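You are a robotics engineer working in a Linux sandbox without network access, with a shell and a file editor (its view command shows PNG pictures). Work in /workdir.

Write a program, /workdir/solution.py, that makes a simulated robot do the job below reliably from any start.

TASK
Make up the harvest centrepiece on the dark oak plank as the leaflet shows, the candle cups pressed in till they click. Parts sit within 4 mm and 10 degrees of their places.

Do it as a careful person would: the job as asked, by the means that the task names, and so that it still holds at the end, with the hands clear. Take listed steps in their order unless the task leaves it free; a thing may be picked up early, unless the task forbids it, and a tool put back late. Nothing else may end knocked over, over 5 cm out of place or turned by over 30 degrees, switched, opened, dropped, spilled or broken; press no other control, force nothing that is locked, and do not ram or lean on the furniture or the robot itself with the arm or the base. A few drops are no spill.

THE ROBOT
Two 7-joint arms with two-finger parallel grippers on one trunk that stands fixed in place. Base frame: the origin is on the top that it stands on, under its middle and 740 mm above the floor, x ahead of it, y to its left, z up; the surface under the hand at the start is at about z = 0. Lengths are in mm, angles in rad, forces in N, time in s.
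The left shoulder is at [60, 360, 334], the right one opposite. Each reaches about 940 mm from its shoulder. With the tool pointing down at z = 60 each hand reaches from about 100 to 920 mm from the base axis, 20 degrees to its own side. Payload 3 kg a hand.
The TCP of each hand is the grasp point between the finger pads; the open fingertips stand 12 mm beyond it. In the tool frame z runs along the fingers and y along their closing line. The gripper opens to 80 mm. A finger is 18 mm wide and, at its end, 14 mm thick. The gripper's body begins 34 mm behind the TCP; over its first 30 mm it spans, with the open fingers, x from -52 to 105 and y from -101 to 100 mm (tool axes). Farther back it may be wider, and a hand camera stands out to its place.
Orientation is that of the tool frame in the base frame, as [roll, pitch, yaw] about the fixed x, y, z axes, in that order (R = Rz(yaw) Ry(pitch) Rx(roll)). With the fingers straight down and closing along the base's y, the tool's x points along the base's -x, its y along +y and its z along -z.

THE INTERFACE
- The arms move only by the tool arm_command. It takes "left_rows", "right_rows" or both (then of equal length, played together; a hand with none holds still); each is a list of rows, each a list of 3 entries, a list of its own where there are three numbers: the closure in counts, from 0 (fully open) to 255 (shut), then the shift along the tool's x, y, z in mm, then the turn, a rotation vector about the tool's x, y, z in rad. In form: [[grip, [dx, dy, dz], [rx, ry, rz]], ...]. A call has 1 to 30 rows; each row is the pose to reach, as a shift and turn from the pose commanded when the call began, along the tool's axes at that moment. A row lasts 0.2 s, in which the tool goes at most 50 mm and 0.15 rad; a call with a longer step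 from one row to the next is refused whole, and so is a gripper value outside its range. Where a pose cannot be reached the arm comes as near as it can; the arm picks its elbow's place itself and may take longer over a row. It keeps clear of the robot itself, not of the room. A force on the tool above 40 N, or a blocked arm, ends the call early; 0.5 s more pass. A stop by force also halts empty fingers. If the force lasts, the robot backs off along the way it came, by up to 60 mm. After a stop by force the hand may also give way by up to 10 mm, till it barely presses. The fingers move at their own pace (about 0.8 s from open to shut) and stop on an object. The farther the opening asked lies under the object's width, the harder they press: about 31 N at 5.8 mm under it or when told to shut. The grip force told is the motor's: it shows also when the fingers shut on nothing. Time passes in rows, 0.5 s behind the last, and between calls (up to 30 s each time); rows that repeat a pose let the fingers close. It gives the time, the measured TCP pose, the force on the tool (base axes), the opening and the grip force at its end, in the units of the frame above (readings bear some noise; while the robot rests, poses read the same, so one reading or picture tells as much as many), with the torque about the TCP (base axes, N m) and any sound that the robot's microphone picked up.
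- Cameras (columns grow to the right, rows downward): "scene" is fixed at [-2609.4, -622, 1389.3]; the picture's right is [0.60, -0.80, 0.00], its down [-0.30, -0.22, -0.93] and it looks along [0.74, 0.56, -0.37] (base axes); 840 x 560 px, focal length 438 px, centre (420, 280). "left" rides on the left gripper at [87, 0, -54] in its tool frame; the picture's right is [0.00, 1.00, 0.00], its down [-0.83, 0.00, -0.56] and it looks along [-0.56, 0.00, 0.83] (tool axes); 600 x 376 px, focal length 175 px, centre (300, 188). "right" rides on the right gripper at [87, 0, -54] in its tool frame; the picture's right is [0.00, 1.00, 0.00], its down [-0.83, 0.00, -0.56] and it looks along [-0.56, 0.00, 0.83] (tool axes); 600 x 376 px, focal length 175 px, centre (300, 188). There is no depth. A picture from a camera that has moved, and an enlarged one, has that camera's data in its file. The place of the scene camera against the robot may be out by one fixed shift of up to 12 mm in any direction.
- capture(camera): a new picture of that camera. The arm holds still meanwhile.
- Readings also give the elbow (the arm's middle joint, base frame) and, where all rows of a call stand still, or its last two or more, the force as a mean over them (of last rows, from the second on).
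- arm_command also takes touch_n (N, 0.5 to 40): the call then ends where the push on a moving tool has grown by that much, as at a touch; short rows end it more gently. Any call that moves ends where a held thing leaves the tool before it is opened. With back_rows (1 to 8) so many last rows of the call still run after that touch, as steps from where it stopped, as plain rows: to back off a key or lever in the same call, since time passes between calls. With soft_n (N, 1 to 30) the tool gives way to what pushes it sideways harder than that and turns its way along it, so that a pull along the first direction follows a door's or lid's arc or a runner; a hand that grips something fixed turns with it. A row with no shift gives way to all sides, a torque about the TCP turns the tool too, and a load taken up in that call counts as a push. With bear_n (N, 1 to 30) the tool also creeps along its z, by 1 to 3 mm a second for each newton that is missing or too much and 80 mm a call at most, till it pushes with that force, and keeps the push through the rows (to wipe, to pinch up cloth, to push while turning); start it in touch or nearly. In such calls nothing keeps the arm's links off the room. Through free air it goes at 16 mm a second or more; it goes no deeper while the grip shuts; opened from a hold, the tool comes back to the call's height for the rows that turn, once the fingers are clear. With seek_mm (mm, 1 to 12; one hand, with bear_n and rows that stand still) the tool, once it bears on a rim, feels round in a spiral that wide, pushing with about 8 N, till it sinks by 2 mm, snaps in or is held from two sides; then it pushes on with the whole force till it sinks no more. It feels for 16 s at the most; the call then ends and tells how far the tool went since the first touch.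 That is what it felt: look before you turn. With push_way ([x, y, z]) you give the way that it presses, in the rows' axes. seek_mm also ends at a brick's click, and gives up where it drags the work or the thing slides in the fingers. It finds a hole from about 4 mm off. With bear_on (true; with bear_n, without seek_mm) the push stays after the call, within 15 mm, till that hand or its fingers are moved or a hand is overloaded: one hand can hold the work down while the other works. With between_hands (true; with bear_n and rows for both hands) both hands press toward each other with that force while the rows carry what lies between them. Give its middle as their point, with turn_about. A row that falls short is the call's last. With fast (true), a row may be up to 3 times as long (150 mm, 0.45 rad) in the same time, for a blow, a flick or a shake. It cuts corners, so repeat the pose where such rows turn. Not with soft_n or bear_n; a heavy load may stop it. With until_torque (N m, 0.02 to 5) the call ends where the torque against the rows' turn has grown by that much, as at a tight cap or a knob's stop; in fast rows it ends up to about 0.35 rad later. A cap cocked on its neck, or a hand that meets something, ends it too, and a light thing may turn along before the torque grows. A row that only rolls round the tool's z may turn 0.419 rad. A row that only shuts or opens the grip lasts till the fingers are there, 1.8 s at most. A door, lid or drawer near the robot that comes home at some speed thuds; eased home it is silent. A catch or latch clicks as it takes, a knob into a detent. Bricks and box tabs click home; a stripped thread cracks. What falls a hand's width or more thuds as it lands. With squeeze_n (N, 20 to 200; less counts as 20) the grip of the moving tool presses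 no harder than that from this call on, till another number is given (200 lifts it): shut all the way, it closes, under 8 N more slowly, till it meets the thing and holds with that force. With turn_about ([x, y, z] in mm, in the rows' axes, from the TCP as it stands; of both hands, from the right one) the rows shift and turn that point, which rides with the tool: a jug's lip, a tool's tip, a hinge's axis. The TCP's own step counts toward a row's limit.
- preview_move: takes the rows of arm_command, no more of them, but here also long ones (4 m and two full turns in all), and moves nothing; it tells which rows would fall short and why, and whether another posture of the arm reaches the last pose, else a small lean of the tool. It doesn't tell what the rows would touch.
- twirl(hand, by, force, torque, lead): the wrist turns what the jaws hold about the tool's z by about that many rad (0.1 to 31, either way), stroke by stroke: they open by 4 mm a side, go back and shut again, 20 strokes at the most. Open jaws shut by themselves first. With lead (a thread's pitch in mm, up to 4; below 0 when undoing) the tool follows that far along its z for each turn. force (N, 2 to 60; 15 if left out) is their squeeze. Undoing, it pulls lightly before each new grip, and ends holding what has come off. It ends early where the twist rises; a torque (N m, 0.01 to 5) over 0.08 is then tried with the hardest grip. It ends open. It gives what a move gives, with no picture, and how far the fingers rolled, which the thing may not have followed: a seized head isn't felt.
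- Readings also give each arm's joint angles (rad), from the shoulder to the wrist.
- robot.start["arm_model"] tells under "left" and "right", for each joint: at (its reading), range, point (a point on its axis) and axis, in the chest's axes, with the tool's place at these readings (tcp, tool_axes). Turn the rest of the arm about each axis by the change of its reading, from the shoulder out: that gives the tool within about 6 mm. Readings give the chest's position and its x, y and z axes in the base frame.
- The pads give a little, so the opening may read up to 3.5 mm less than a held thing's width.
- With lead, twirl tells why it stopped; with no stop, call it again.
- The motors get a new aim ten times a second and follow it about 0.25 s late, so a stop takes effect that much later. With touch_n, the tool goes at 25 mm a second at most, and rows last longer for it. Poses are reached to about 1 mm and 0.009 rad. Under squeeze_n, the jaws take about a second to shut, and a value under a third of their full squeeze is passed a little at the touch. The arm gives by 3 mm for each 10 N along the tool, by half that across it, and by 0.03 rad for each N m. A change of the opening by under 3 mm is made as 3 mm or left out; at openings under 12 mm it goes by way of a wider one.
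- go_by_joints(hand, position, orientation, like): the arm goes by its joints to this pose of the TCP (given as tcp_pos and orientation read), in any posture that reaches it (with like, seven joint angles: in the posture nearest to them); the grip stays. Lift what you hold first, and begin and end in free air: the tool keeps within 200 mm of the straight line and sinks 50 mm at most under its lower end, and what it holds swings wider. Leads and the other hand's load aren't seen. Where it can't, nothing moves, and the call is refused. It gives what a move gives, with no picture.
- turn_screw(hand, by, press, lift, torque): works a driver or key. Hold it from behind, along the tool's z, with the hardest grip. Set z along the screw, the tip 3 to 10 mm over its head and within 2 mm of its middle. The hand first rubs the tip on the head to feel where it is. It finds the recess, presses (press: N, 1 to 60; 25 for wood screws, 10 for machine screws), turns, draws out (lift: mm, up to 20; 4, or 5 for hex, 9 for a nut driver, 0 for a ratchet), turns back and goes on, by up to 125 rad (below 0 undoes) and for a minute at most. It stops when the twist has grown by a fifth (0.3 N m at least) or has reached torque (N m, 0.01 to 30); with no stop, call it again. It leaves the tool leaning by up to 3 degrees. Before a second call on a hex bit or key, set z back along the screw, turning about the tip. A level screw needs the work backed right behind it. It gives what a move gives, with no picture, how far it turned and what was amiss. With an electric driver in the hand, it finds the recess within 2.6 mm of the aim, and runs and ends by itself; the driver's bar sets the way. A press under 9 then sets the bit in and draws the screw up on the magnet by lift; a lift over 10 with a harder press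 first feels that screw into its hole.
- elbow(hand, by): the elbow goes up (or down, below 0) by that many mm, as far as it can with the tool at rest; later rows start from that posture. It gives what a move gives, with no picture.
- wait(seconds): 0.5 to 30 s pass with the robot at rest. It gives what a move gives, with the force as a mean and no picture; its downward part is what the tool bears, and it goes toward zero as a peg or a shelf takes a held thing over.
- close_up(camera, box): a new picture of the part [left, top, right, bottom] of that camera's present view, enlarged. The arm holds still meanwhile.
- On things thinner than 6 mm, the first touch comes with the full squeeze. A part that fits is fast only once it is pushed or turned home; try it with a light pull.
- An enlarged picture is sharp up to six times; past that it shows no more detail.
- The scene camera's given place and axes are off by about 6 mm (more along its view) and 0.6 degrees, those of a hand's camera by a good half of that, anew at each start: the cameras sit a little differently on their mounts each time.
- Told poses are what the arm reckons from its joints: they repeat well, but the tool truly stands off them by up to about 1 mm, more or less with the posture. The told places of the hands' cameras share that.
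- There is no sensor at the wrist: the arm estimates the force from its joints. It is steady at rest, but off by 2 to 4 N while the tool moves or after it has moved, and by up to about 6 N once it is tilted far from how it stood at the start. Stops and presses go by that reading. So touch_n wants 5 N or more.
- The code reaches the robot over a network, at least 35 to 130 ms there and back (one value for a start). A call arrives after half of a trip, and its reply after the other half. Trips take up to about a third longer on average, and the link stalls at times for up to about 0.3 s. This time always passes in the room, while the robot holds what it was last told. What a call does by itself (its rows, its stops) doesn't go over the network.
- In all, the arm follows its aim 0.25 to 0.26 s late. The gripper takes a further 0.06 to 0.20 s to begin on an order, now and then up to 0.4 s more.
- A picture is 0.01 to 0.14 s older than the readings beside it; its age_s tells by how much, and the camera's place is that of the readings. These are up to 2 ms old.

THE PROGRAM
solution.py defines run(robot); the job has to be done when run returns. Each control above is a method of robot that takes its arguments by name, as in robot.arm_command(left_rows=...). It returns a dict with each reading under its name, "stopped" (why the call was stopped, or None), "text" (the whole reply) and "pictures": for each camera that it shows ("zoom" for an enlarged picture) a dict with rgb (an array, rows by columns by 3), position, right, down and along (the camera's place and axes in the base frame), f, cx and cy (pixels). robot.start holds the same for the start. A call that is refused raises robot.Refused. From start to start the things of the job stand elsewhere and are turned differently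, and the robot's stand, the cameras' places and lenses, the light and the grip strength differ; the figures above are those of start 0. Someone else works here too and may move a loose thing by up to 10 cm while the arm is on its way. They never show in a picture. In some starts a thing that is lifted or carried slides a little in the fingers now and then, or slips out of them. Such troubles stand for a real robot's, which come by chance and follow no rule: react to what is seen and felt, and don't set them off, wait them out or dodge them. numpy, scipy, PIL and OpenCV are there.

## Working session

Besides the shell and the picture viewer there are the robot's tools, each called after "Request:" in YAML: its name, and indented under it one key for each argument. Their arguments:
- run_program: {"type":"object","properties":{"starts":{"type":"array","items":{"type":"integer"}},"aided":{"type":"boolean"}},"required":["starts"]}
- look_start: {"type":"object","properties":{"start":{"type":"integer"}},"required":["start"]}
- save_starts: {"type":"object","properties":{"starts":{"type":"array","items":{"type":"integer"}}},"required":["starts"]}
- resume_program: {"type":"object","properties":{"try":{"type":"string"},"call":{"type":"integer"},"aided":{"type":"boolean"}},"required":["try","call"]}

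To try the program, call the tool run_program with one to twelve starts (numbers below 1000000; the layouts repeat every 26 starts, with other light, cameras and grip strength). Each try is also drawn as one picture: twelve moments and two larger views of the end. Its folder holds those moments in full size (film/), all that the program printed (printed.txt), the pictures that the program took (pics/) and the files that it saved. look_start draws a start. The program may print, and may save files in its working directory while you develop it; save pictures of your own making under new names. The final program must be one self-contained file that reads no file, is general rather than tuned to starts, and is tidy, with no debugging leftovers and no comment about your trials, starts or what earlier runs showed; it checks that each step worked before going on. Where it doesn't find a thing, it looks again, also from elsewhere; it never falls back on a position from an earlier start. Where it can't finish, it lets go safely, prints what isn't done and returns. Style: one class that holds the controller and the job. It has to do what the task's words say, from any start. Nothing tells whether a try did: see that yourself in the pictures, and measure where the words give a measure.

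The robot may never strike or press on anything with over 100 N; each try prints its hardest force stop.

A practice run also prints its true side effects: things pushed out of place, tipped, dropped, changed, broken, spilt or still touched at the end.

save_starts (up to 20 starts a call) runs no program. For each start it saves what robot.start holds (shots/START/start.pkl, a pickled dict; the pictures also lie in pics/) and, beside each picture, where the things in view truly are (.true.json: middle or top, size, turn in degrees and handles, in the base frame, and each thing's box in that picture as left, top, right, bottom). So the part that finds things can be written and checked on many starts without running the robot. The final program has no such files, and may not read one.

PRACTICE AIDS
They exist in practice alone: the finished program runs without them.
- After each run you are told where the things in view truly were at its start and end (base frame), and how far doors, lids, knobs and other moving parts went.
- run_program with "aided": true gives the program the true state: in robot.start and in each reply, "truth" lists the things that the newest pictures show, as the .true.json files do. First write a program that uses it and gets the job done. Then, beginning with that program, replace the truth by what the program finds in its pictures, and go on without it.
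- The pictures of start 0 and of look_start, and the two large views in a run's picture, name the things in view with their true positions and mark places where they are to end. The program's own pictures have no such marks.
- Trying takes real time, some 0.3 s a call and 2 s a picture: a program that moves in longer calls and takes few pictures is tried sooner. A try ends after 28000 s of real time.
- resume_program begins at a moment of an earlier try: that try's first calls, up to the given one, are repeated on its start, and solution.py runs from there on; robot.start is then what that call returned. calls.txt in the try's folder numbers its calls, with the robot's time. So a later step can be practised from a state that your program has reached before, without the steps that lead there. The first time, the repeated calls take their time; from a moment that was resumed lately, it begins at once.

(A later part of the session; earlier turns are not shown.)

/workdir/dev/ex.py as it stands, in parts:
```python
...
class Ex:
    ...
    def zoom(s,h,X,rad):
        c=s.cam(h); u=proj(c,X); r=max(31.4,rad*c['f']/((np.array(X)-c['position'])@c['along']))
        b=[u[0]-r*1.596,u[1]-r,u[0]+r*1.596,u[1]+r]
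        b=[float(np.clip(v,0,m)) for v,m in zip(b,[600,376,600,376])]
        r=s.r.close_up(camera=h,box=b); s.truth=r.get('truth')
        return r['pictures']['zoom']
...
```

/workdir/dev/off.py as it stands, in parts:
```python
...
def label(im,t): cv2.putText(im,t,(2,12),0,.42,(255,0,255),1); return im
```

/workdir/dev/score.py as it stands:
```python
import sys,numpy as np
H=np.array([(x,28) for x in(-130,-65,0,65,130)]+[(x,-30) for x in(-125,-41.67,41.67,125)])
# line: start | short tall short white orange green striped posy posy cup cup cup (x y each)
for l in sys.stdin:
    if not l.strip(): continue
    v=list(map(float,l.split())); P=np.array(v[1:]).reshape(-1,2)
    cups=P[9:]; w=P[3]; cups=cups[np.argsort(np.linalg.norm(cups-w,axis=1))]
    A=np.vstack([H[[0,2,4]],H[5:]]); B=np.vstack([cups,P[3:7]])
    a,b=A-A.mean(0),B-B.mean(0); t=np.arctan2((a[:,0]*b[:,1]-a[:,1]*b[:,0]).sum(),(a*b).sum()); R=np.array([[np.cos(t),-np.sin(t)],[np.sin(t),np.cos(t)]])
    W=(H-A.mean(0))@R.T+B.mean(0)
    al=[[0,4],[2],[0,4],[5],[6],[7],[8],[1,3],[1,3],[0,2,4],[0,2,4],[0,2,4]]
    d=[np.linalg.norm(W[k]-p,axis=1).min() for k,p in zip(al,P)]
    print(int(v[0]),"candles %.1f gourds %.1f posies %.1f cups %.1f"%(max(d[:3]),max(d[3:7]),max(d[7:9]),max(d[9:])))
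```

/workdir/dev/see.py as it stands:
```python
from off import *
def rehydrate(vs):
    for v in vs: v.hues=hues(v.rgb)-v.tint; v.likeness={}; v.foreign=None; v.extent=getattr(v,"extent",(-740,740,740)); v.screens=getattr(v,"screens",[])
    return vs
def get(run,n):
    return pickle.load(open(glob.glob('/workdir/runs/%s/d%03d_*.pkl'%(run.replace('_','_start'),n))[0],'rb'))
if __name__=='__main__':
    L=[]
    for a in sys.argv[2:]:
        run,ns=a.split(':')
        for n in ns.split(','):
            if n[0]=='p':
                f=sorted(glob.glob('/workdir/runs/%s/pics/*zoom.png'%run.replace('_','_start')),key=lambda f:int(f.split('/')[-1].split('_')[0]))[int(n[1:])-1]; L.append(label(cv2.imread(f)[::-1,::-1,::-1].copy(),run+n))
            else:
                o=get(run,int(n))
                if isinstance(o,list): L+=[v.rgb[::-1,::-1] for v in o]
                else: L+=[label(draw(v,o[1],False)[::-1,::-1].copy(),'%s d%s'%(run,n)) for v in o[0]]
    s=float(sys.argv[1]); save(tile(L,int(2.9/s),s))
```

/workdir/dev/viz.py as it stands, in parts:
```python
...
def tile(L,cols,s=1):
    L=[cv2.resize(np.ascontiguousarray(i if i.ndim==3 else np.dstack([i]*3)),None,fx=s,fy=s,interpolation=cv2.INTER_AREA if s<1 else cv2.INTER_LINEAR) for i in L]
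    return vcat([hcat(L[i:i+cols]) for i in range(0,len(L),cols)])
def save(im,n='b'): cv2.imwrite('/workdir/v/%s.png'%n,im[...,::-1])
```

Request:
run_program:
  starts: [233,259,220,221,210,218,219,232,224,230,213,208]

```text
start 233: the program ran to its end; ended at 1605 s after 856 calls; force stops 0; side effects: none; picture: runs/094_start233/film.png
truly, at the start (base frame, mm): oak plank middle [286.0, -39.0, 23.0], turned -172.0 degrees; short candle middle [284.0, 223.0, 63.0], turned -95.0 degrees; tall candle middle [291.0, 297.0, 83.0], turned -95.0 degrees; short candle middle [277.0, 148.0, 63.0], turned -95.0 degrees; white gourd middle [437.0, -449.0, 30.0], turned -159.0 degrees; orange gourd middle [192.0, -281.0, 28.0], turned -164.0 degrees; green gourd middle [487.0, -351.0, 28.0], turned -160.0 degrees; striped gourd middle [313.0, -575.0, 31.0], turned -13.0 degrees; heather posy middle [151.0, -595.0, 14.0], turned -162.0 degrees; heather posy middle [491.0, -541.0, 14.0], turned 16.0 degrees; candle cup middle [429.0, 262.0, 21.0], turned -137.0 degrees; candle cup middle [353.0, 382.0, 21.0], turned -177.0 degrees; candle cup middle [278.0, 389.0, 21.0], turned -25.0 degrees; centrepiece leaflet middle [617.0, -80.0, 133.0], turned -83.0 degrees; gourd block middle [325.0, -435.0, 17.0], turned -90.0 degrees; candle block middle [249.0, 226.0, 17.0], turned -95.0 degrees
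truly, at the end (base frame, mm): oak plank middle [286.0, -39.0, 23.0], turned -172.0 degrees; short candle middle [162.0, -87.0, 106.0], turned 56.0 degrees; tall candle middle [291.0, -67.0, 127.0], turned 69.0 degrees; short candle middle [419.0, -48.0, 107.0], turned -131.0 degrees; white gourd middle [405.0, 8.0, 53.0], turned -111.0 degrees; orange gourd middle [323.0, -3.0, 51.0], turned -114.0 degrees; green gourd middle [240.0, -16.0, 58.0], turned 29.0 degrees; striped gourd middle [158.0, -28.0, 54.0], turned 17.0 degrees; heather posy middle [226.0, -76.0, 81.0], turned -151.0 degrees; heather posy middle [354.0, -58.0, 81.0], turned 60.0 degrees; candle cup middle [418.0, -48.0, 51.0], turned 23.0 degrees; candle cup middle [290.0, -67.0, 51.0], turned -160.0 degrees; candle cup middle [161.0, -86.0, 50.0], turned -81.0 degrees

start 259: the program ran to its end; ended at 1734 s after 942 calls; force stops 0; side effects: none; picture: runs/094_start259/film.png
truly, at the start (base frame, mm): oak plank middle [286.0, -39.0, 23.0], turned -172.0 degrees; short candle middle [284.0, 223.0, 63.0], turned -95.0 degrees; tall candle middle [291.0, 297.0, 83.0], turned -95.0 degrees; short candle middle [277.0, 148.0, 63.0], turned -95.0 degrees; white gourd middle [437.0, -449.0, 30.0], turned -159.0 degrees; orange gourd middle [192.0, -281.0, 28.0], turned -164.0 degrees; green gourd middle [487.0, -351.0, 28.0], turned -160.0 degrees; striped gourd middle [313.0, -575.0, 31.0], turned -13.0 degrees; heather posy middle [151.0, -595.0, 14.0], turned -162.0 degrees; heather posy middle [491.0, -541.0, 14.0], turned 16.0 degrees; candle cup middle [429.0, 262.0, 21.0], turned -137.0 degrees; candle cup middle [353.0, 382.0, 21.0], turned -177.0 degrees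; candle cup middle [278.0, 389.0, 21.0], turned -25.0 degrees; centrepiece leaflet middle [617.0, -80.0, 133.0], turned -83.0 degrees; gourd block middle [325.0, -435.0, 17.0], turned -90.0 degrees
truly, at the end (base frame, mm): oak plank middle [286.0, -39.0, 23.0], turned -172.0 degrees; short candle middle [161.0, -86.0, 107.0], turned 57.0 degrees; tall candle middle [291.0, -67.0, 127.0], turned 69.0 degrees; short candle middle [419.0, -48.0, 107.0], turned -6.0 degrees; white gourd middle [405.0, 9.0, 53.0], turned -111.0 degrees; orange gourd middle [323.0, -4.0, 51.0], turned -116.0 degrees; green gourd middle [240.0, -16.0, 58.0], turned 29.0 degrees; striped gourd middle [158.0, -28.0, 54.0], turned 17.0 degrees; heather posy middle [226.0, -77.0, 81.0], turned -139.0 degrees; heather posy middle [355.0, -57.0, 81.0], turned 59.0 degrees; candle cup middle [419.0, -48.0, 51.0], turned 4.0 degrees; candle cup middle [290.0, -67.0, 51.0], turned -30.0 degrees; candle cup middle [161.0, -86.0, 51.0], turned -89.0 degrees
Looking again: the candle cup is not where it was.

start 220: the program ran to its end; ended at 1782 s after 970 calls; force stops 0; side effects: none; picture: runs/094_start220/film.png
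truly, at the start (base frame, mm): oak plank middle [182.0, 165.0, 23.0], turned 3.0 degrees; short candle middle [327.0, 427.0, 63.0], turned -89.0 degrees; tall candle middle [325.0, 502.0, 83.0], turned -89.0 degrees; short candle middle [328.0, 352.0, 63.0], turned -89.0 degrees; white gourd middle [332.0, -392.0, 30.0], turned -53.0 degrees; orange gourd middle [155.0, -157.0, 28.0], turned -77.0 degrees; green gourd middle [255.0, -67.0, 20.0], turned -156.0 degrees; striped gourd middle [369.0, 26.0, 31.0], turned -72.0 degrees; heather posy middle [178.0, 30.0, 14.0], turned -3.0 degrees; heather posy middle [418.0, -336.0, 14.0], turned 137.0 degrees; candle cup middle [404.0, 355.0, 21.0], turned -140.0 degrees; candle cup middle [260.0, 310.0, 39.0], turned -137.0 degrees; candle cup middle [174.0, 572.0, 21.0], turned -167.0 degrees; centrepiece leaflet middle [584.0, 188.0, 133.0], turned -85.0 degrees; candle block middle [292.0, 426.0, 17.0], turned -89.0 degrees
truly, at the end (base frame, mm): oak plank middle [181.0, 195.0, 23.0], turned 2.0 degrees; short candle middle [311.0, 227.0, 107.0], turned -124.0 degrees; tall candle middle [181.0, 222.0, 127.0], turned 177.0 degrees; short candle middle [51.0, 219.0, 106.0], turned -53.0 degrees; white gourd middle [58.0, 160.0, 53.0], turned -47.0 degrees; orange gourd middle [141.0, 163.0, 51.0], turned -157.0 degrees; green gourd middle [225.0, 166.0, 58.0], turned 73.0 degrees; striped gourd middle [307.0, 169.0, 54.0], turned -2.0 degrees; heather posy middle [115.0, 221.0, 81.0], turned -159.0 degrees; heather posy middle [245.0, 224.0, 81.0], turned -125.0 degrees; candle cup middle [180.0, 223.0, 51.0], turned -149.0 degrees; candle cup middle [50.0, 218.0, 50.0], turned -119.0 degrees; candle cup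 middle [310.0, 228.0, 51.0], turned 134.0 degrees
Looking again: the heather posy is not in the fingers.

start 221: the program ran to its end; ended at 1664 s after 896 calls; force stops 0; side effects: none; picture: runs/094_start221/film.png
truly, at the start (base frame, mm): oak plank middle [306.0, 97.0, 23.0], turned -91.0 degrees; short candle middle [321.0, 418.0, 63.0], turned -83.0 degrees; short candle middle [330.0, 344.0, 63.0], turned -83.0 degrees; white gourd middle [183.0, -39.0, 30.0], turned 169.0 degrees; orange gourd middle [433.0, -122.0, 28.0], turned 112.0 degrees; green gourd middle [469.0, 8.0, 29.0], turned 137.0 degrees; striped gourd middle [197.0, 56.0, 31.0], turned 23.0 degrees; heather posy middle [479.0, -247.0, 14.0], turned 48.0 degrees; heather posy middle [283.0, -424.0, 14.0], turned 44.0 degrees; candle cup middle [458.0, 490.0, 21.0], turned -31.0 degrees; centrepiece leaflet middle [612.0, 128.0, 133.0], turned -87.0 degrees; candle block middle [286.0, 414.0, 17.0], turned -83.0 degrees; gourd block middle [325.0, -235.0, 17.0], turned -90.0 degrees
truly, at the end (base frame, mm): oak plank middle [306.0, 97.0, 23.0], turned -91.0 degrees; short candle middle [334.0, -33.0, 107.0], turned -158.0 degrees; tall candle middle [334.0, 97.0, 126.0], turned -81.0 degrees; short candle middle [335.0, 227.0, 106.0], turned -33.0 degrees; white gourd middle [278.0, 223.0, 53.0], turned -33.0 degrees; orange gourd middle [276.0, 139.0, 51.0], turned -42.0 degrees; green gourd middle [276.0, 56.0, 58.0], turned 36.0 degrees; striped gourd middle [275.0, -27.0, 54.0], turned 73.0 degrees; heather posy middle [335.0, 162.0, 81.0], turned -25.0 degrees; heather posy middle [334.0, 32.0, 81.0], turned -78.0 degrees; candle cup middle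 [333.0, -33.0, 51.0], turned 119.0 degrees; candle cup middle [335.0, 227.0, 50.0], turned -136.0 degrees; candle cup middle [334.0, 97.0, 50.0], turned -128.0 degrees

start 210: the program ran to its end; ended at 1954 s after 1032 calls; force stops 0; side effects: none; picture: runs/094_start210/film.png
truly, at the start (base frame, mm): oak plank middle [296.0, 224.0, 23.0], turned -90.0 degrees; short candle middle [385.0, 578.0, 63.0], turned -78.0 degrees; tall candle middle [370.0, 652.0, 83.0], turned -78.0 degrees; short candle middle [400.0, 505.0, 63.0], turned -78.0 degrees; orange gourd middle [186.0, 215.0, 28.0], turned -61.0 degrees; green gourd middle [182.0, -67.0, 29.0], turned 6.0 degrees; heather posy middle [104.0, -63.0, 14.0], turned 2.0 degrees; heather posy middle [438.0, 23.0, 14.0], turned 54.0 degrees; candle cup middle [243.0, 679.0, 21.0], turned -38.0 degrees; candle cup middle [232.0, 577.0, 21.0], turned -169.0 degrees; candle cup middle [471.0, 468.0, 21.0], turned -127.0 degrees; centrepiece leaflet middle [631.0, 153.0, 133.0], turned -89.0 degrees; candle block middle [351.0, 571.0, 17.0], turned -78.0 degrees; gourd block middle [325.0, -135.0, 17.0], turned -90.0 degrees
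truly, at the end (base frame, mm): oak plank middle [328.0, 225.0, 23.0], turned -95.0 degrees; short candle middle [344.0, 92.0, 107.0], turned -168.0 degrees; tall candle middle [356.0, 222.0, 126.0], turned -82.0 degrees; short candle middle [369.0, 352.0, 107.0], turned -10.0 degrees; white gourd middle [310.0, 352.0, 53.0], turned 159.0 degrees; orange gourd middle [302.0, 269.0, 51.0], turned -159.0 degrees; green gourd middle [294.0, 185.0, 58.0], turned -49.0 degrees; striped gourd middle [288.0, 103.0, 54.0], turned 129.0 degrees; heather posy middle [351.0, 158.0, 81.0], turned 40.0 degrees; heather posy middle [361.0, 287.0, 81.0], turned -72.0 degrees; candle cup middle [344.0, 93.0, 51.0], turned 109.0 degrees; candle cup middle [356.0, 222.0, 50.0], turned 137.0 degrees; candle cup middle [368.0, 352.0, 51.0], turned -129.0 degrees; corner post middle [430.0, -704.0, 42.0], turned 0.0 degrees; price slate middle [305.0, -625.0, 39.0], turned -90.0 degrees

start 218: the program ran to its end; ended at 1898 s after 1017 calls; force stops 0; side effects: none; picture: runs/094_start218/film.png
truly, at the start (base frame, mm): oak plank middle [248.0, -129.0, 23.0], turned 19.0 degrees; short candle middle [229.0, 124.0, 63.0], turned -108.0 degrees; tall candle middle [252.0, 195.0, 83.0], turned -108.0 degrees; short candle middle [206.0, 52.0, 63.0], turned -108.0 degrees; white gourd middle [281.0, -628.0, 23.0], turned 55.0 degrees; orange gourd middle [224.0, -365.0, 28.0], turned -83.0 degrees; green gourd middle [640.0, -520.0, 28.0], turned -134.0 degrees; striped gourd middle [434.0, -330.0, 31.0], turned 117.0 degrees; heather posy middle [391.0, -633.0, 14.0], turned 148.0 degrees; heather posy middle [576.0, -406.0, 14.0], turned -57.0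 degrees; candle cup middle [320.0, 392.0, 21.0], turned -177.0 degrees; candle cup middle [359.0, 50.0, 21.0], turned 105.0 degrees; candle cup middle [84.0, 74.0, 21.0], turned 89.0 degrees; centrepiece leaflet middle [585.0, 14.0, 133.0], turned -78.0 degrees; gourd block middle [325.0, -435.0, 17.0], turned -90.0 degrees
truly, at the end (base frame, mm): oak plank middle [239.0, -95.0, 23.0], turned 13.0 degrees; short candle middle [360.0, -39.0, 107.0], turned -28.0 degrees; tall candle middle [233.0, -67.0, 127.0], turned 59.0 degrees; short candle middle [106.0, -96.0, 107.0], turned -60.0 degrees; white gourd middle [124.0, -151.0, 53.0], turned -173.0 degrees; orange gourd middle [205.0, -133.0, 51.0], turned -153.0 degrees; green gourd middle [287.0, -115.0, 58.0], turned -110.0 degrees; striped gourd middle [367.0, -97.0, 54.0], turned 52.0 degrees; heather posy middle [297.0, -54.0, 81.0], turned 103.0 degrees; heather posy middle [169.0, -82.0, 81.0], turned -53.0 degrees; candle cup middle [360.0, -39.0, 51.0], turned -151.0 degrees; candle cup middle [233.0, -68.0, 51.0], turned 84.0 degrees; candle cup middle [106.0, -96.0, 51.0], turned 128.0 degrees

start 219: the program ran to its end; ended at 2011 s after 1015 calls; force stops 0; side effects: none; picture: runs/094_start219/film.png
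truly, at the start (base frame, mm): oak plank middle [266.0, 161.0, 23.0], turned -83.0 degrees; short candle middle [403.0, 523.0, 63.0], turned -94.0 degrees; tall candle middle [408.0, 598.0, 83.0], turned -94.0 degrees; short candle middle [398.0, 449.0, 63.0], turned -94.0 degrees; white gourd middle [163.0, -245.0, 23.0], turned 171.0 degrees; orange gourd middle [426.0, 27.0, 28.0], turned 87.0 degrees; green gourd middle [496.0, -361.0, 28.0], turned -174.0 degrees; striped gourd middle [445.0, -66.0, 31.0], turned 40.0 degrees; heather posy middle [480.0, -216.0, 14.0], turned -24.0 degrees; heather posy middle [107.0, -199.0, 14.0], turned 82.0 degrees; candle cup middle [200.0, 435.0, 21.0], turned -60.0 degrees; candle cup middle [408.0, 243.0, 21.0], turned 13.0 degrees; candle cup middle [454.0, 356.0, 21.0], turned -92.0 degrees; centrepiece leaflet middle [621.0, 148.0, 133.0], turned -90.0 degrees; candle block middle [368.0, 526.0, 17.0], turned -94.0 degrees; gourd block middle [315.0, -178.0, 17.0], turned -88.0 degrees
truly, at the end (base frame, mm): oak plank middle [297.0, 162.0, 23.0], turned -89.0 degrees; short candle middle [328.0, 32.0, 107.0], turned -60.0 degrees; tall candle middle [326.0, 162.0, 127.0], turned -61.0 degrees; short candle middle [322.0, 293.0, 107.0], turned -104.0 degrees; white gourd middle [265.0, 286.0, 53.0], turned -66.0 degrees; orange gourd middle [267.0, 203.0, 51.0], turned -33.0 degrees; green gourd middle [269.0, 119.0, 58.0], turned -26.0 degrees; striped gourd middle [271.0, 36.0, 54.0], turned 34.0 degrees; heather posy middle [325.0, 228.0, 81.0], turned -66.0 degrees; heather posy middle [327.0, 98.0, 81.0], turned 134.0 degrees; candle cup middle [328.0, 32.0, 51.0], turned -94.0 degrees; candle cup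 middle [322.0, 293.0, 51.0], turned 44.0 degrees; candle cup middle [325.0, 162.0, 51.0], turned -100.0 degrees
Looking again: the fingers didn't get round the white gourd.

start 232: the program ran to its end; ended at 1947 s after 1031 calls; force stops 0; side effects: none; picture: runs/094_start232/film.png
truly, at the start (base frame, mm): oak plank middle [332.0, 126.0, 23.0], turned -90.0 degrees; short candle middle [404.0, 455.0, 63.0], turned -113.0 degrees; tall candle middle [433.0, 525.0, 83.0], turned -113.0 degrees; short candle middle [376.0, 386.0, 63.0], turned -113.0 degrees; white gourd middle [293.0, -386.0, 30.0], turned 141.0 degrees; orange gourd middle [208.0, -8.0, 28.0], turned 17.0 degrees; green gourd middle [460.0, -242.0, 28.0], turned -22.0 degrees; striped gourd middle [206.0, -80.0, 31.0], turned 24.0 degrees; heather posy middle [463.0, -120.0, 14.0], turned 16.0 degrees; heather posy middle [129.0, -125.0, 14.0], turned 138.0 degrees; candle cup middle [188.0, 171.0, 21.0], turned -127.0 degrees; candle cup middle [456.0, 165.0, 21.0], turned -163.0 degrees; centrepiece leaflet middle [638.0, 10.0, 133.0], turned -94.0 degrees; candle block middle [372.0, 469.0, 17.0], turned -113.0 degrees; gourd block middle [325.0, -235.0, 17.0], turned -90.0 degrees
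truly, at the end (base frame, mm): oak plank middle [332.0, 126.0, 23.0], turned -90.0 degrees; short candle middle [361.0, -4.0, 107.0], turned -16.0 degrees; tall candle middle [360.0, 126.0, 127.0], turned 157.0 degrees; short candle middle [360.0, 256.0, 107.0], turned -26.0 degrees; white gourd middle [302.0, 251.0, 53.0], turned 45.0 degrees; orange gourd middle [302.0, 168.0, 51.0], turned 157.0 degrees; green gourd middle [303.0, 83.0, 58.0], turned 172.0 degrees; striped gourd middle [303.0, 1.0, 54.0], turned -158.0 degrees; heather posy middle [360.0, 191.0, 81.0], turned -125.0 degrees; heather posy middle [361.0, 61.0, 81.0], turned 151.0 degrees; candle cup middle [361.0, -4.0, 51.0], turned -69.0 degrees; candle cup middle [360.0, 126.0, 51.0], turned -66.0 degrees; candle cup middle [359.0, 256.0, 51.0], turned 144.0 degrees
Looking again: the heather posy is not in the fingers.
Looking again: the heather posy is not in the fingers.

start 224: the program ran to its end; ended at 1498 s after 820 calls; force stops 0; side effects: none; picture: runs/094_start224/film.png
truly, at the start (base frame, mm): oak plank middle [239.0, 98.0, 23.0], turned 78.0 degrees; tall candle middle [321.0, 518.0, 83.0], turned -100.0 degrees; short candle middle [296.0, 370.0, 63.0], turned -100.0 degrees; white gourd middle [405.0, -339.0, 42.0], turned -87.0 degrees; orange gourd middle [452.0, -147.0, 28.0], turned -75.0 degrees; green gourd middle [106.0, -172.0, 27.0], turned 75.0 degrees; striped gourd middle [457.0, -62.0, 31.0], turned 47.0 degrees; heather posy middle [393.0, 59.0, 14.0], turned 30.0 degrees; heather posy middle [189.0, -277.0, 14.0], turned -152.0 degrees; candle cup middle [465.0, 375.0, 21.0], turned -87.0 degrees; candle cup middle [398.0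, 186.0, 21.0], turned 86.0 degrees; centrepiece leaflet middle [610.0, 161.0, 133.0], turned -89.0 degrees; candle block middle [274.0, 450.0, 17.0], turned -100.0 degrees; gourd block middle [328.0, -263.0, 17.0], turned -89.0 degrees
truly, at the end (base frame, mm): oak plank middle [238.0, 98.0, 23.0], turned 78.0 degrees; short candle middle [238.0, 232.0, 106.0], turned -113.0 degrees; tall candle middle [211.0, 104.0, 127.0], turned -177.0 degrees; short candle middle [184.0, -23.0, 106.0], turned -142.0 degrees; white gourd middle [241.0, -30.0, 53.0], turned -100.0 degrees; orange gourd middle [259.0, 51.0, 51.0], turned -49.0 degrees; green gourd middle [276.0, 133.0, 58.0], turned -27.0 degrees; striped gourd middle [293.0, 215.0, 54.0], turned -172.0 degrees; heather posy middle [197.0, 40.0, 81.0], turned -98.0 degrees; heather posy middle [226.0, 169.0, 81.0], turned 153.0 degrees; candle cup middle [238.0, 231.0, 50.0], turned 89.0 degrees; candle cup middle [210.0, 104.0, 51.0], turned -102.0 degrees; candle cup middle [183.0, -23.0, 50.0], turned 102.0 degrees

start 230: the program ran to its end; ended at 2473 s after 1171 calls; force stops 0; side effects: none; picture: runs/094_start230/film.png
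truly, at the start (base frame, mm): oak plank middle [246.0, 105.0, 23.0], turned 165.0 degrees; short candle middle [360.0, 330.0, 63.0], turned -90.0 degrees; tall candle middle [360.0, 405.0, 83.0], turned -90.0 degrees; short candle middle [360.0, 255.0, 63.0], turned -90.0 degrees; white gourd middle [309.0, -453.0, 42.0], turned -170.0 degrees; orange gourd middle [437.0, -441.0, 28.0], turned -171.0 degrees; green gourd middle [425.0, -319.0, 27.0], turned 177.0 degrees; striped gourd middle [273.0, -104.0, 31.0], turned -174.0 degrees; heather posy middle [476.0, -357.0, 14.0], turned -49.0 degrees; heather posy middle [175.0, -237.0, 14.0], turned 7.0 degrees; candle cup middle [357.0, 493.0, 21.0], turned 176.0 degrees; candle cup middle [198.0, 315.0, 21.0], turned 2.0 degrees; candle cup middle [448.0, 439.0, 21.0], turned 37.0 degrees; centrepiece leaflet middle [586.0, 5.0, 133.0], turned -89.0 degrees; candle block middle [325.0, 330.0, 17.0], turned -90.0 degrees
truly, at the end (base frame, mm): oak plank middle [246.0, 105.0, 23.0], turned 165.0 degrees; short candle middle [113.0, 112.0, 106.0], turned 162.0 degrees; tall candle middle [239.0, 78.0, 127.0], turned -129.0 degrees; short candle middle [364.0, 43.0, 107.0], turned -51.0 degrees; white gourd middle [374.0, 101.0, 53.0], turned -139.0 degrees; orange gourd middle [294.0, 123.0, 51.0], turned 100.0 degrees; green gourd middle [214.0, 145.0, 58.0], turned 57.0 degrees; striped gourd middle [133.0, 167.0, 54.0], turned -121.0 degrees; heather posy middle [175.0, 95.0, 81.0], turned 41.0 degrees; heather posy middle [303.0, 58.0, 81.0], turned 117.0 degrees; candle cup middle [113.0, 112.0, 50.0], turned 88.0 degrees; candle cup middle [364.0, 44.0, 51.0], turned -74.0 degrees; candle cup middle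 [238.0, 78.0, 51.0], turned -52.0 degrees

start 213: the program ran to its end; ended at 2351 s after 1200 calls; force stops 0; side effects: none; picture: runs/094_start213/film.png
truly, at the start (base frame, mm): oak plank middle [291.0, 160.0, 23.0], turned -148.0 degrees; tall candle middle [219.0, 607.0, 83.0], turned -72.0 degrees; short candle middle [266.0, 464.0, 63.0], turned -72.0 degrees; white gourd middle [521.0, -275.0, 30.0], turned 129.0 degrees; orange gourd middle [461.0, -79.0, 28.0], turned -104.0 degrees; green gourd middle [158.0, 12.0, 29.0], turned -40.0 degrees; striped gourd middle [185.0, -186.0, 31.0], turned 17.0 degrees; heather posy middle [271.0, -355.0, 14.0], turned -106.0 degrees; heather posy middle [544.0, -184.0, 14.0], turned 49.0 degrees; candle cup middle [430.0, 401.0, 21.0], turned 49.0 degrees; candle cup middle [105.0, 627.0, 21.0], turned 54.0 degrees; centrepiece leaflet middle [611.0, 293.0, 133.0], turned -94.0 degrees; candle block middle [209.0, 525.0, 17.0], turned -72.0 degrees; gourd block middle [325.0, -135.0, 17.0], turned -90.0 degrees
truly, at the end (base frame, mm): oak plank middle [291.0, 160.0, 23.0], turned -148.0 degrees; short candle middle [195.0, 68.0, 106.0], turned 128.0 degrees; tall candle middle [307.0, 136.0, 127.0], turned -142.0 degrees; short candle middle [416.0, 204.0, 106.0], turned -36.0 degrees; white gourd middle [381.0, 252.0, 53.0], turned 25.0 degrees; orange gourd middle [310.0, 207.0, 51.0], turned 30.0 degrees; green gourd middle [240.0, 163.0, 58.0], turned -21.0 degrees; striped gourd middle [170.0, 119.0, 54.0], turned 116.0 degrees; heather posy middle [251.0, 102.0, 81.0], turned 179.0 degrees; heather posy middle [361.0, 171.0, 81.0], turned 174.0 degrees; candle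 cup middle [416.0, 205.0, 50.0], turned -7.0 degrees; candle cup middle [306.0, 136.0, 51.0], turned 53.0 degrees; candle cup middle [196.0, 67.0, 50.0], turned -99.0 degrees; corner post middle [430.0, -704.0, 42.0], turned 0.0 degrees; price slate middle [305.0, -625.0, 39.0], turned -90.0 degrees
Looking again: the green gourd is not in the fingers.

start 208: the program ran to its end; ended at 1617 s after 881 calls; force stops 0; side effects: none; picture: runs/094_start208/film.png
truly, at the start (base frame, mm): oak plank middle [310.0, -100.0, 23.0], turned -90.0 degrees; short candle middle [301.0, 265.0, 63.0], turned -104.0 degrees; tall candle middle [319.0, 338.0, 83.0], turned -104.0 degrees; short candle middle [283.0, 193.0, 63.0], turned -104.0 degrees; white gourd middle [207.0, -531.0, 30.0], turned 167.0 degrees; orange gourd middle [456.0, -191.0, 28.0], turned 14.0 degrees; green gourd middle [222.0, -129.0, 27.0], turned -79.0 degrees; striped gourd middle [282.0, -611.0, 31.0], turned -96.0 degrees; heather posy middle [460.0, -427.0, 14.0], turned 9.0 degrees; heather posy middle [474.0, -296.0, 14.0], turned -122.0 degrees; candle cup middle [455.0, -78.0, 21.0], turned -109.0 degrees; centrepiece leaflet middle [643.0, -32.0, 133.0], turned -94.0 degrees; gourd block middle [325.0, -435.0, 17.0], turned -90.0 degrees
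truly, at the end (base frame, mm): oak plank middle [310.0, -100.0, 23.0], turned -90.0 degrees; short candle middle [339.0, -230.0, 106.0], turned 59.0 degrees; tall candle middle [338.0, -100.0, 126.0], turned 23.0 degrees; short candle middle [339.0, 30.0, 106.0], turned 76.0 degrees; white gourd middle [281.0, 25.0, 53.0], turned -49.0 degrees; orange gourd middle [280.0, -57.0, 51.0], turned -146.0 degrees; green gourd middle [280.0, -142.0, 58.0], turned -108.0 degrees; striped gourd middle [280.0, -224.0, 54.0], turned 174.0 degrees; heather posy middle [339.0, -165.0, 81.0], turned -66.0 degrees; heather posy middle [340.0, -37.0, 81.0], turned -15.0 degrees; candle cup middle [338.0, -230.0, 50.0], turned -136.0 degrees; candle cup middle [338.0, -100.0, 50.0], turned -49.0 degrees
```

```bash
cd /workdir && python3 dev/score.py <<'E'
233 162 -87 291 -67 419 -48 405 8 323 -3 240 -16 158 -28 226 -76 354 -58 418 -48 290 -67 161 -86
259 161 -86 291 -67 419 -48 405 9 323 -4 240 -16 158 -28 226 -77 355 -57 419 -48 290 -67 161 -86
220 311 227 181 222 51 219 58 160 141 163 225 166 307 169 115 221 245 224 180 223 50 218 310 228
221 334 -33 334 97 335 227 278 223 276 139 276 56 275 -27 335 162 334 32 333 -33 335 227 334 97
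210 344 92 356 222 369 352 310 352 302 269 294 185 288 103 351 158 361 287 344 93 356 222 368 352
218 360 -39 233 -67 106 -96 124 -151 205 -133 287 -115 367 -97 297 -54 169 -82 360 -39 233 -68 106 -96
219 328 32 326 162 322 293 265 286 267 203 269 119 271 36 325 228 327 98 328 32 322 293 325 162
232 361 -4 360 126 360 256 302 251 302 168 303 83 303 1 360 191 361 61 361 -4 360 126 359 256
224 238 232 211 104 184 -23 241 -30 259 51 276 133 293 215 197 40 226 169 238 231 210 104 183 -23
230 113 112 239 78 364 43 374 101 294 123 214 145 133 167 175 95 303 58 113 112 364 44 238 78
213 195 68 307 136 416 204 381 252 310 207 240 163 170 119 251 102 361 171 416 205 306 136 196 67
E
python3 - <<'E'
import numpy as np
H=np.array([(x,28) for x in(-130,-65,0,65,130)]+[(x,-30) for x in(-125,-41.67,41.67,125)])
W=np.c_[310+H[:,1],-100-H[:,0]]
P=[(339,-230,4),(338,-100,2),(339,30,0),(281,25,5),(280,-57,6),(280,-142,7),(280,-224,8),(339,-165,3),(340,-37,1),(338,-230,4),(338,-100,2)]
print(208,"worst of the 11 listed: %.1f"%max(np.hypot(x-W[k,0],y-W[k,1]) for x,y,k in P))
E
md5sum solution.py dev/final_b.py runs/094_start208/solution.py; grep -l "Not done" runs/094_*/printed.txt; cat runs/094_*/printed.txt | sort | uniq -c
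cd dev; python3 - <<'E'
from see import *
fs=sorted(glob.glob('/workdir/runs/094_start208/pics/*zoom.png'),key=lambda f:int(f.split('/')[-1].split('_')[0]))
save(tile([label(cv2.imread(f)[::-1,::-1,::-1].copy(),'208 '+f.split('/')[-1]) for f in fs[-10:-8]+fs[-6:-2]],3,.8))
E
```

```text
233 candles 1.3 gourds 0.7 posies 0.7 cups 0.5
259 candles 1.0 gourds 0.5 posies 0.9 cups 0.4
220 candles 1.4 gourds 0.9 posies 1.2 cups 0.5
221 candles 1.1 gourds 0.7 posies 0.5 cups 0.4
210 candles 1.2 gourds 1.1 posies 1.0 cups 0.5
218 candles 0.5 gourds 0.7 posies 0.8 cups 0.5
219 candles 0.9 gourds 0.6 posies 1.2 cups 0.9
232 candles 0.5 gourds 1.1 posies 0.3 cups 0.5
224 candles 0.8 gourds 0.7 posies 2.3 cups 0.5
230 candles 0.8 gourds 0.5 posies 3.5 cups 0.4
213 candles 1.5 gourds 0.7 posies 0.5 cups 0.3
208 worst of the 11 listed: 2.8
dc41dc4aa8b50b144bd581854a64a630  solution.py
dc41dc4aa8b50b144bd581854a64a630  dev/final_b.py
dc41dc4aa8b50b144bd581854a64a630  runs/094_start208/solution.py
      1 Looking again: the candle cup is not where it was.
      1 Looking again: the fingers didn't get round the white gourd.
      1 Looking again: the green gourd is not in the fingers.
      3 Looking again: the heather posy is not in the fingers.
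```

View /workdir/v/b.png

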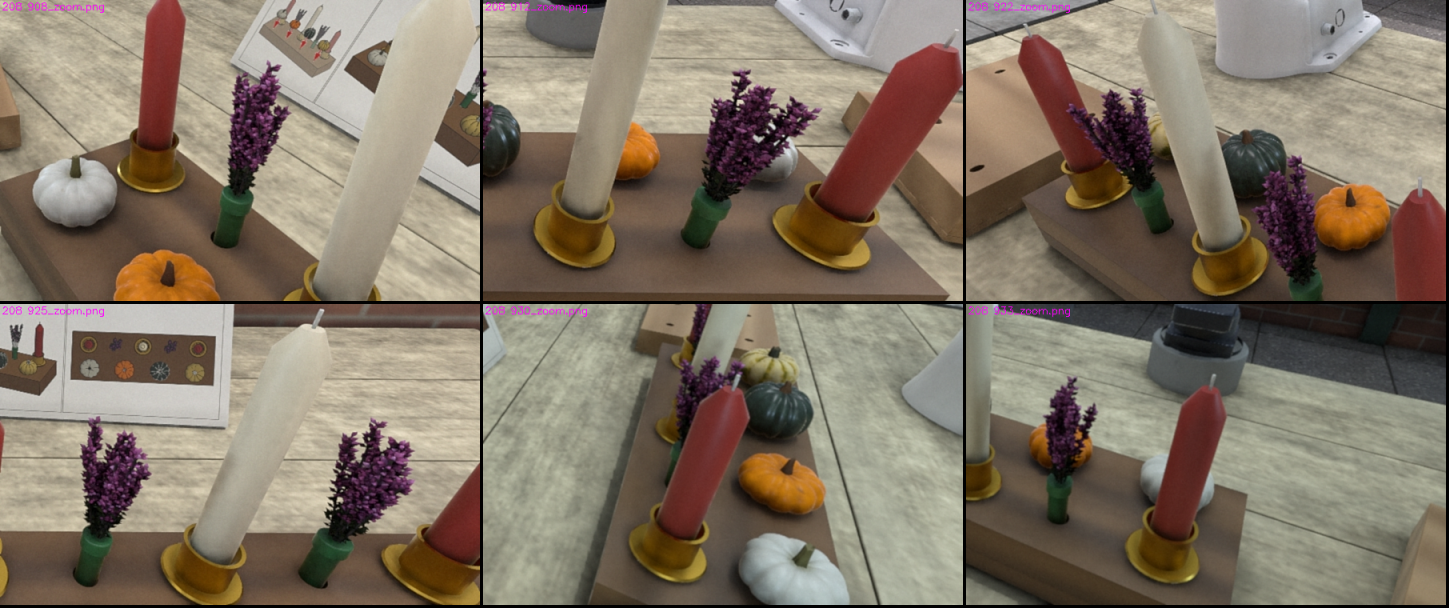

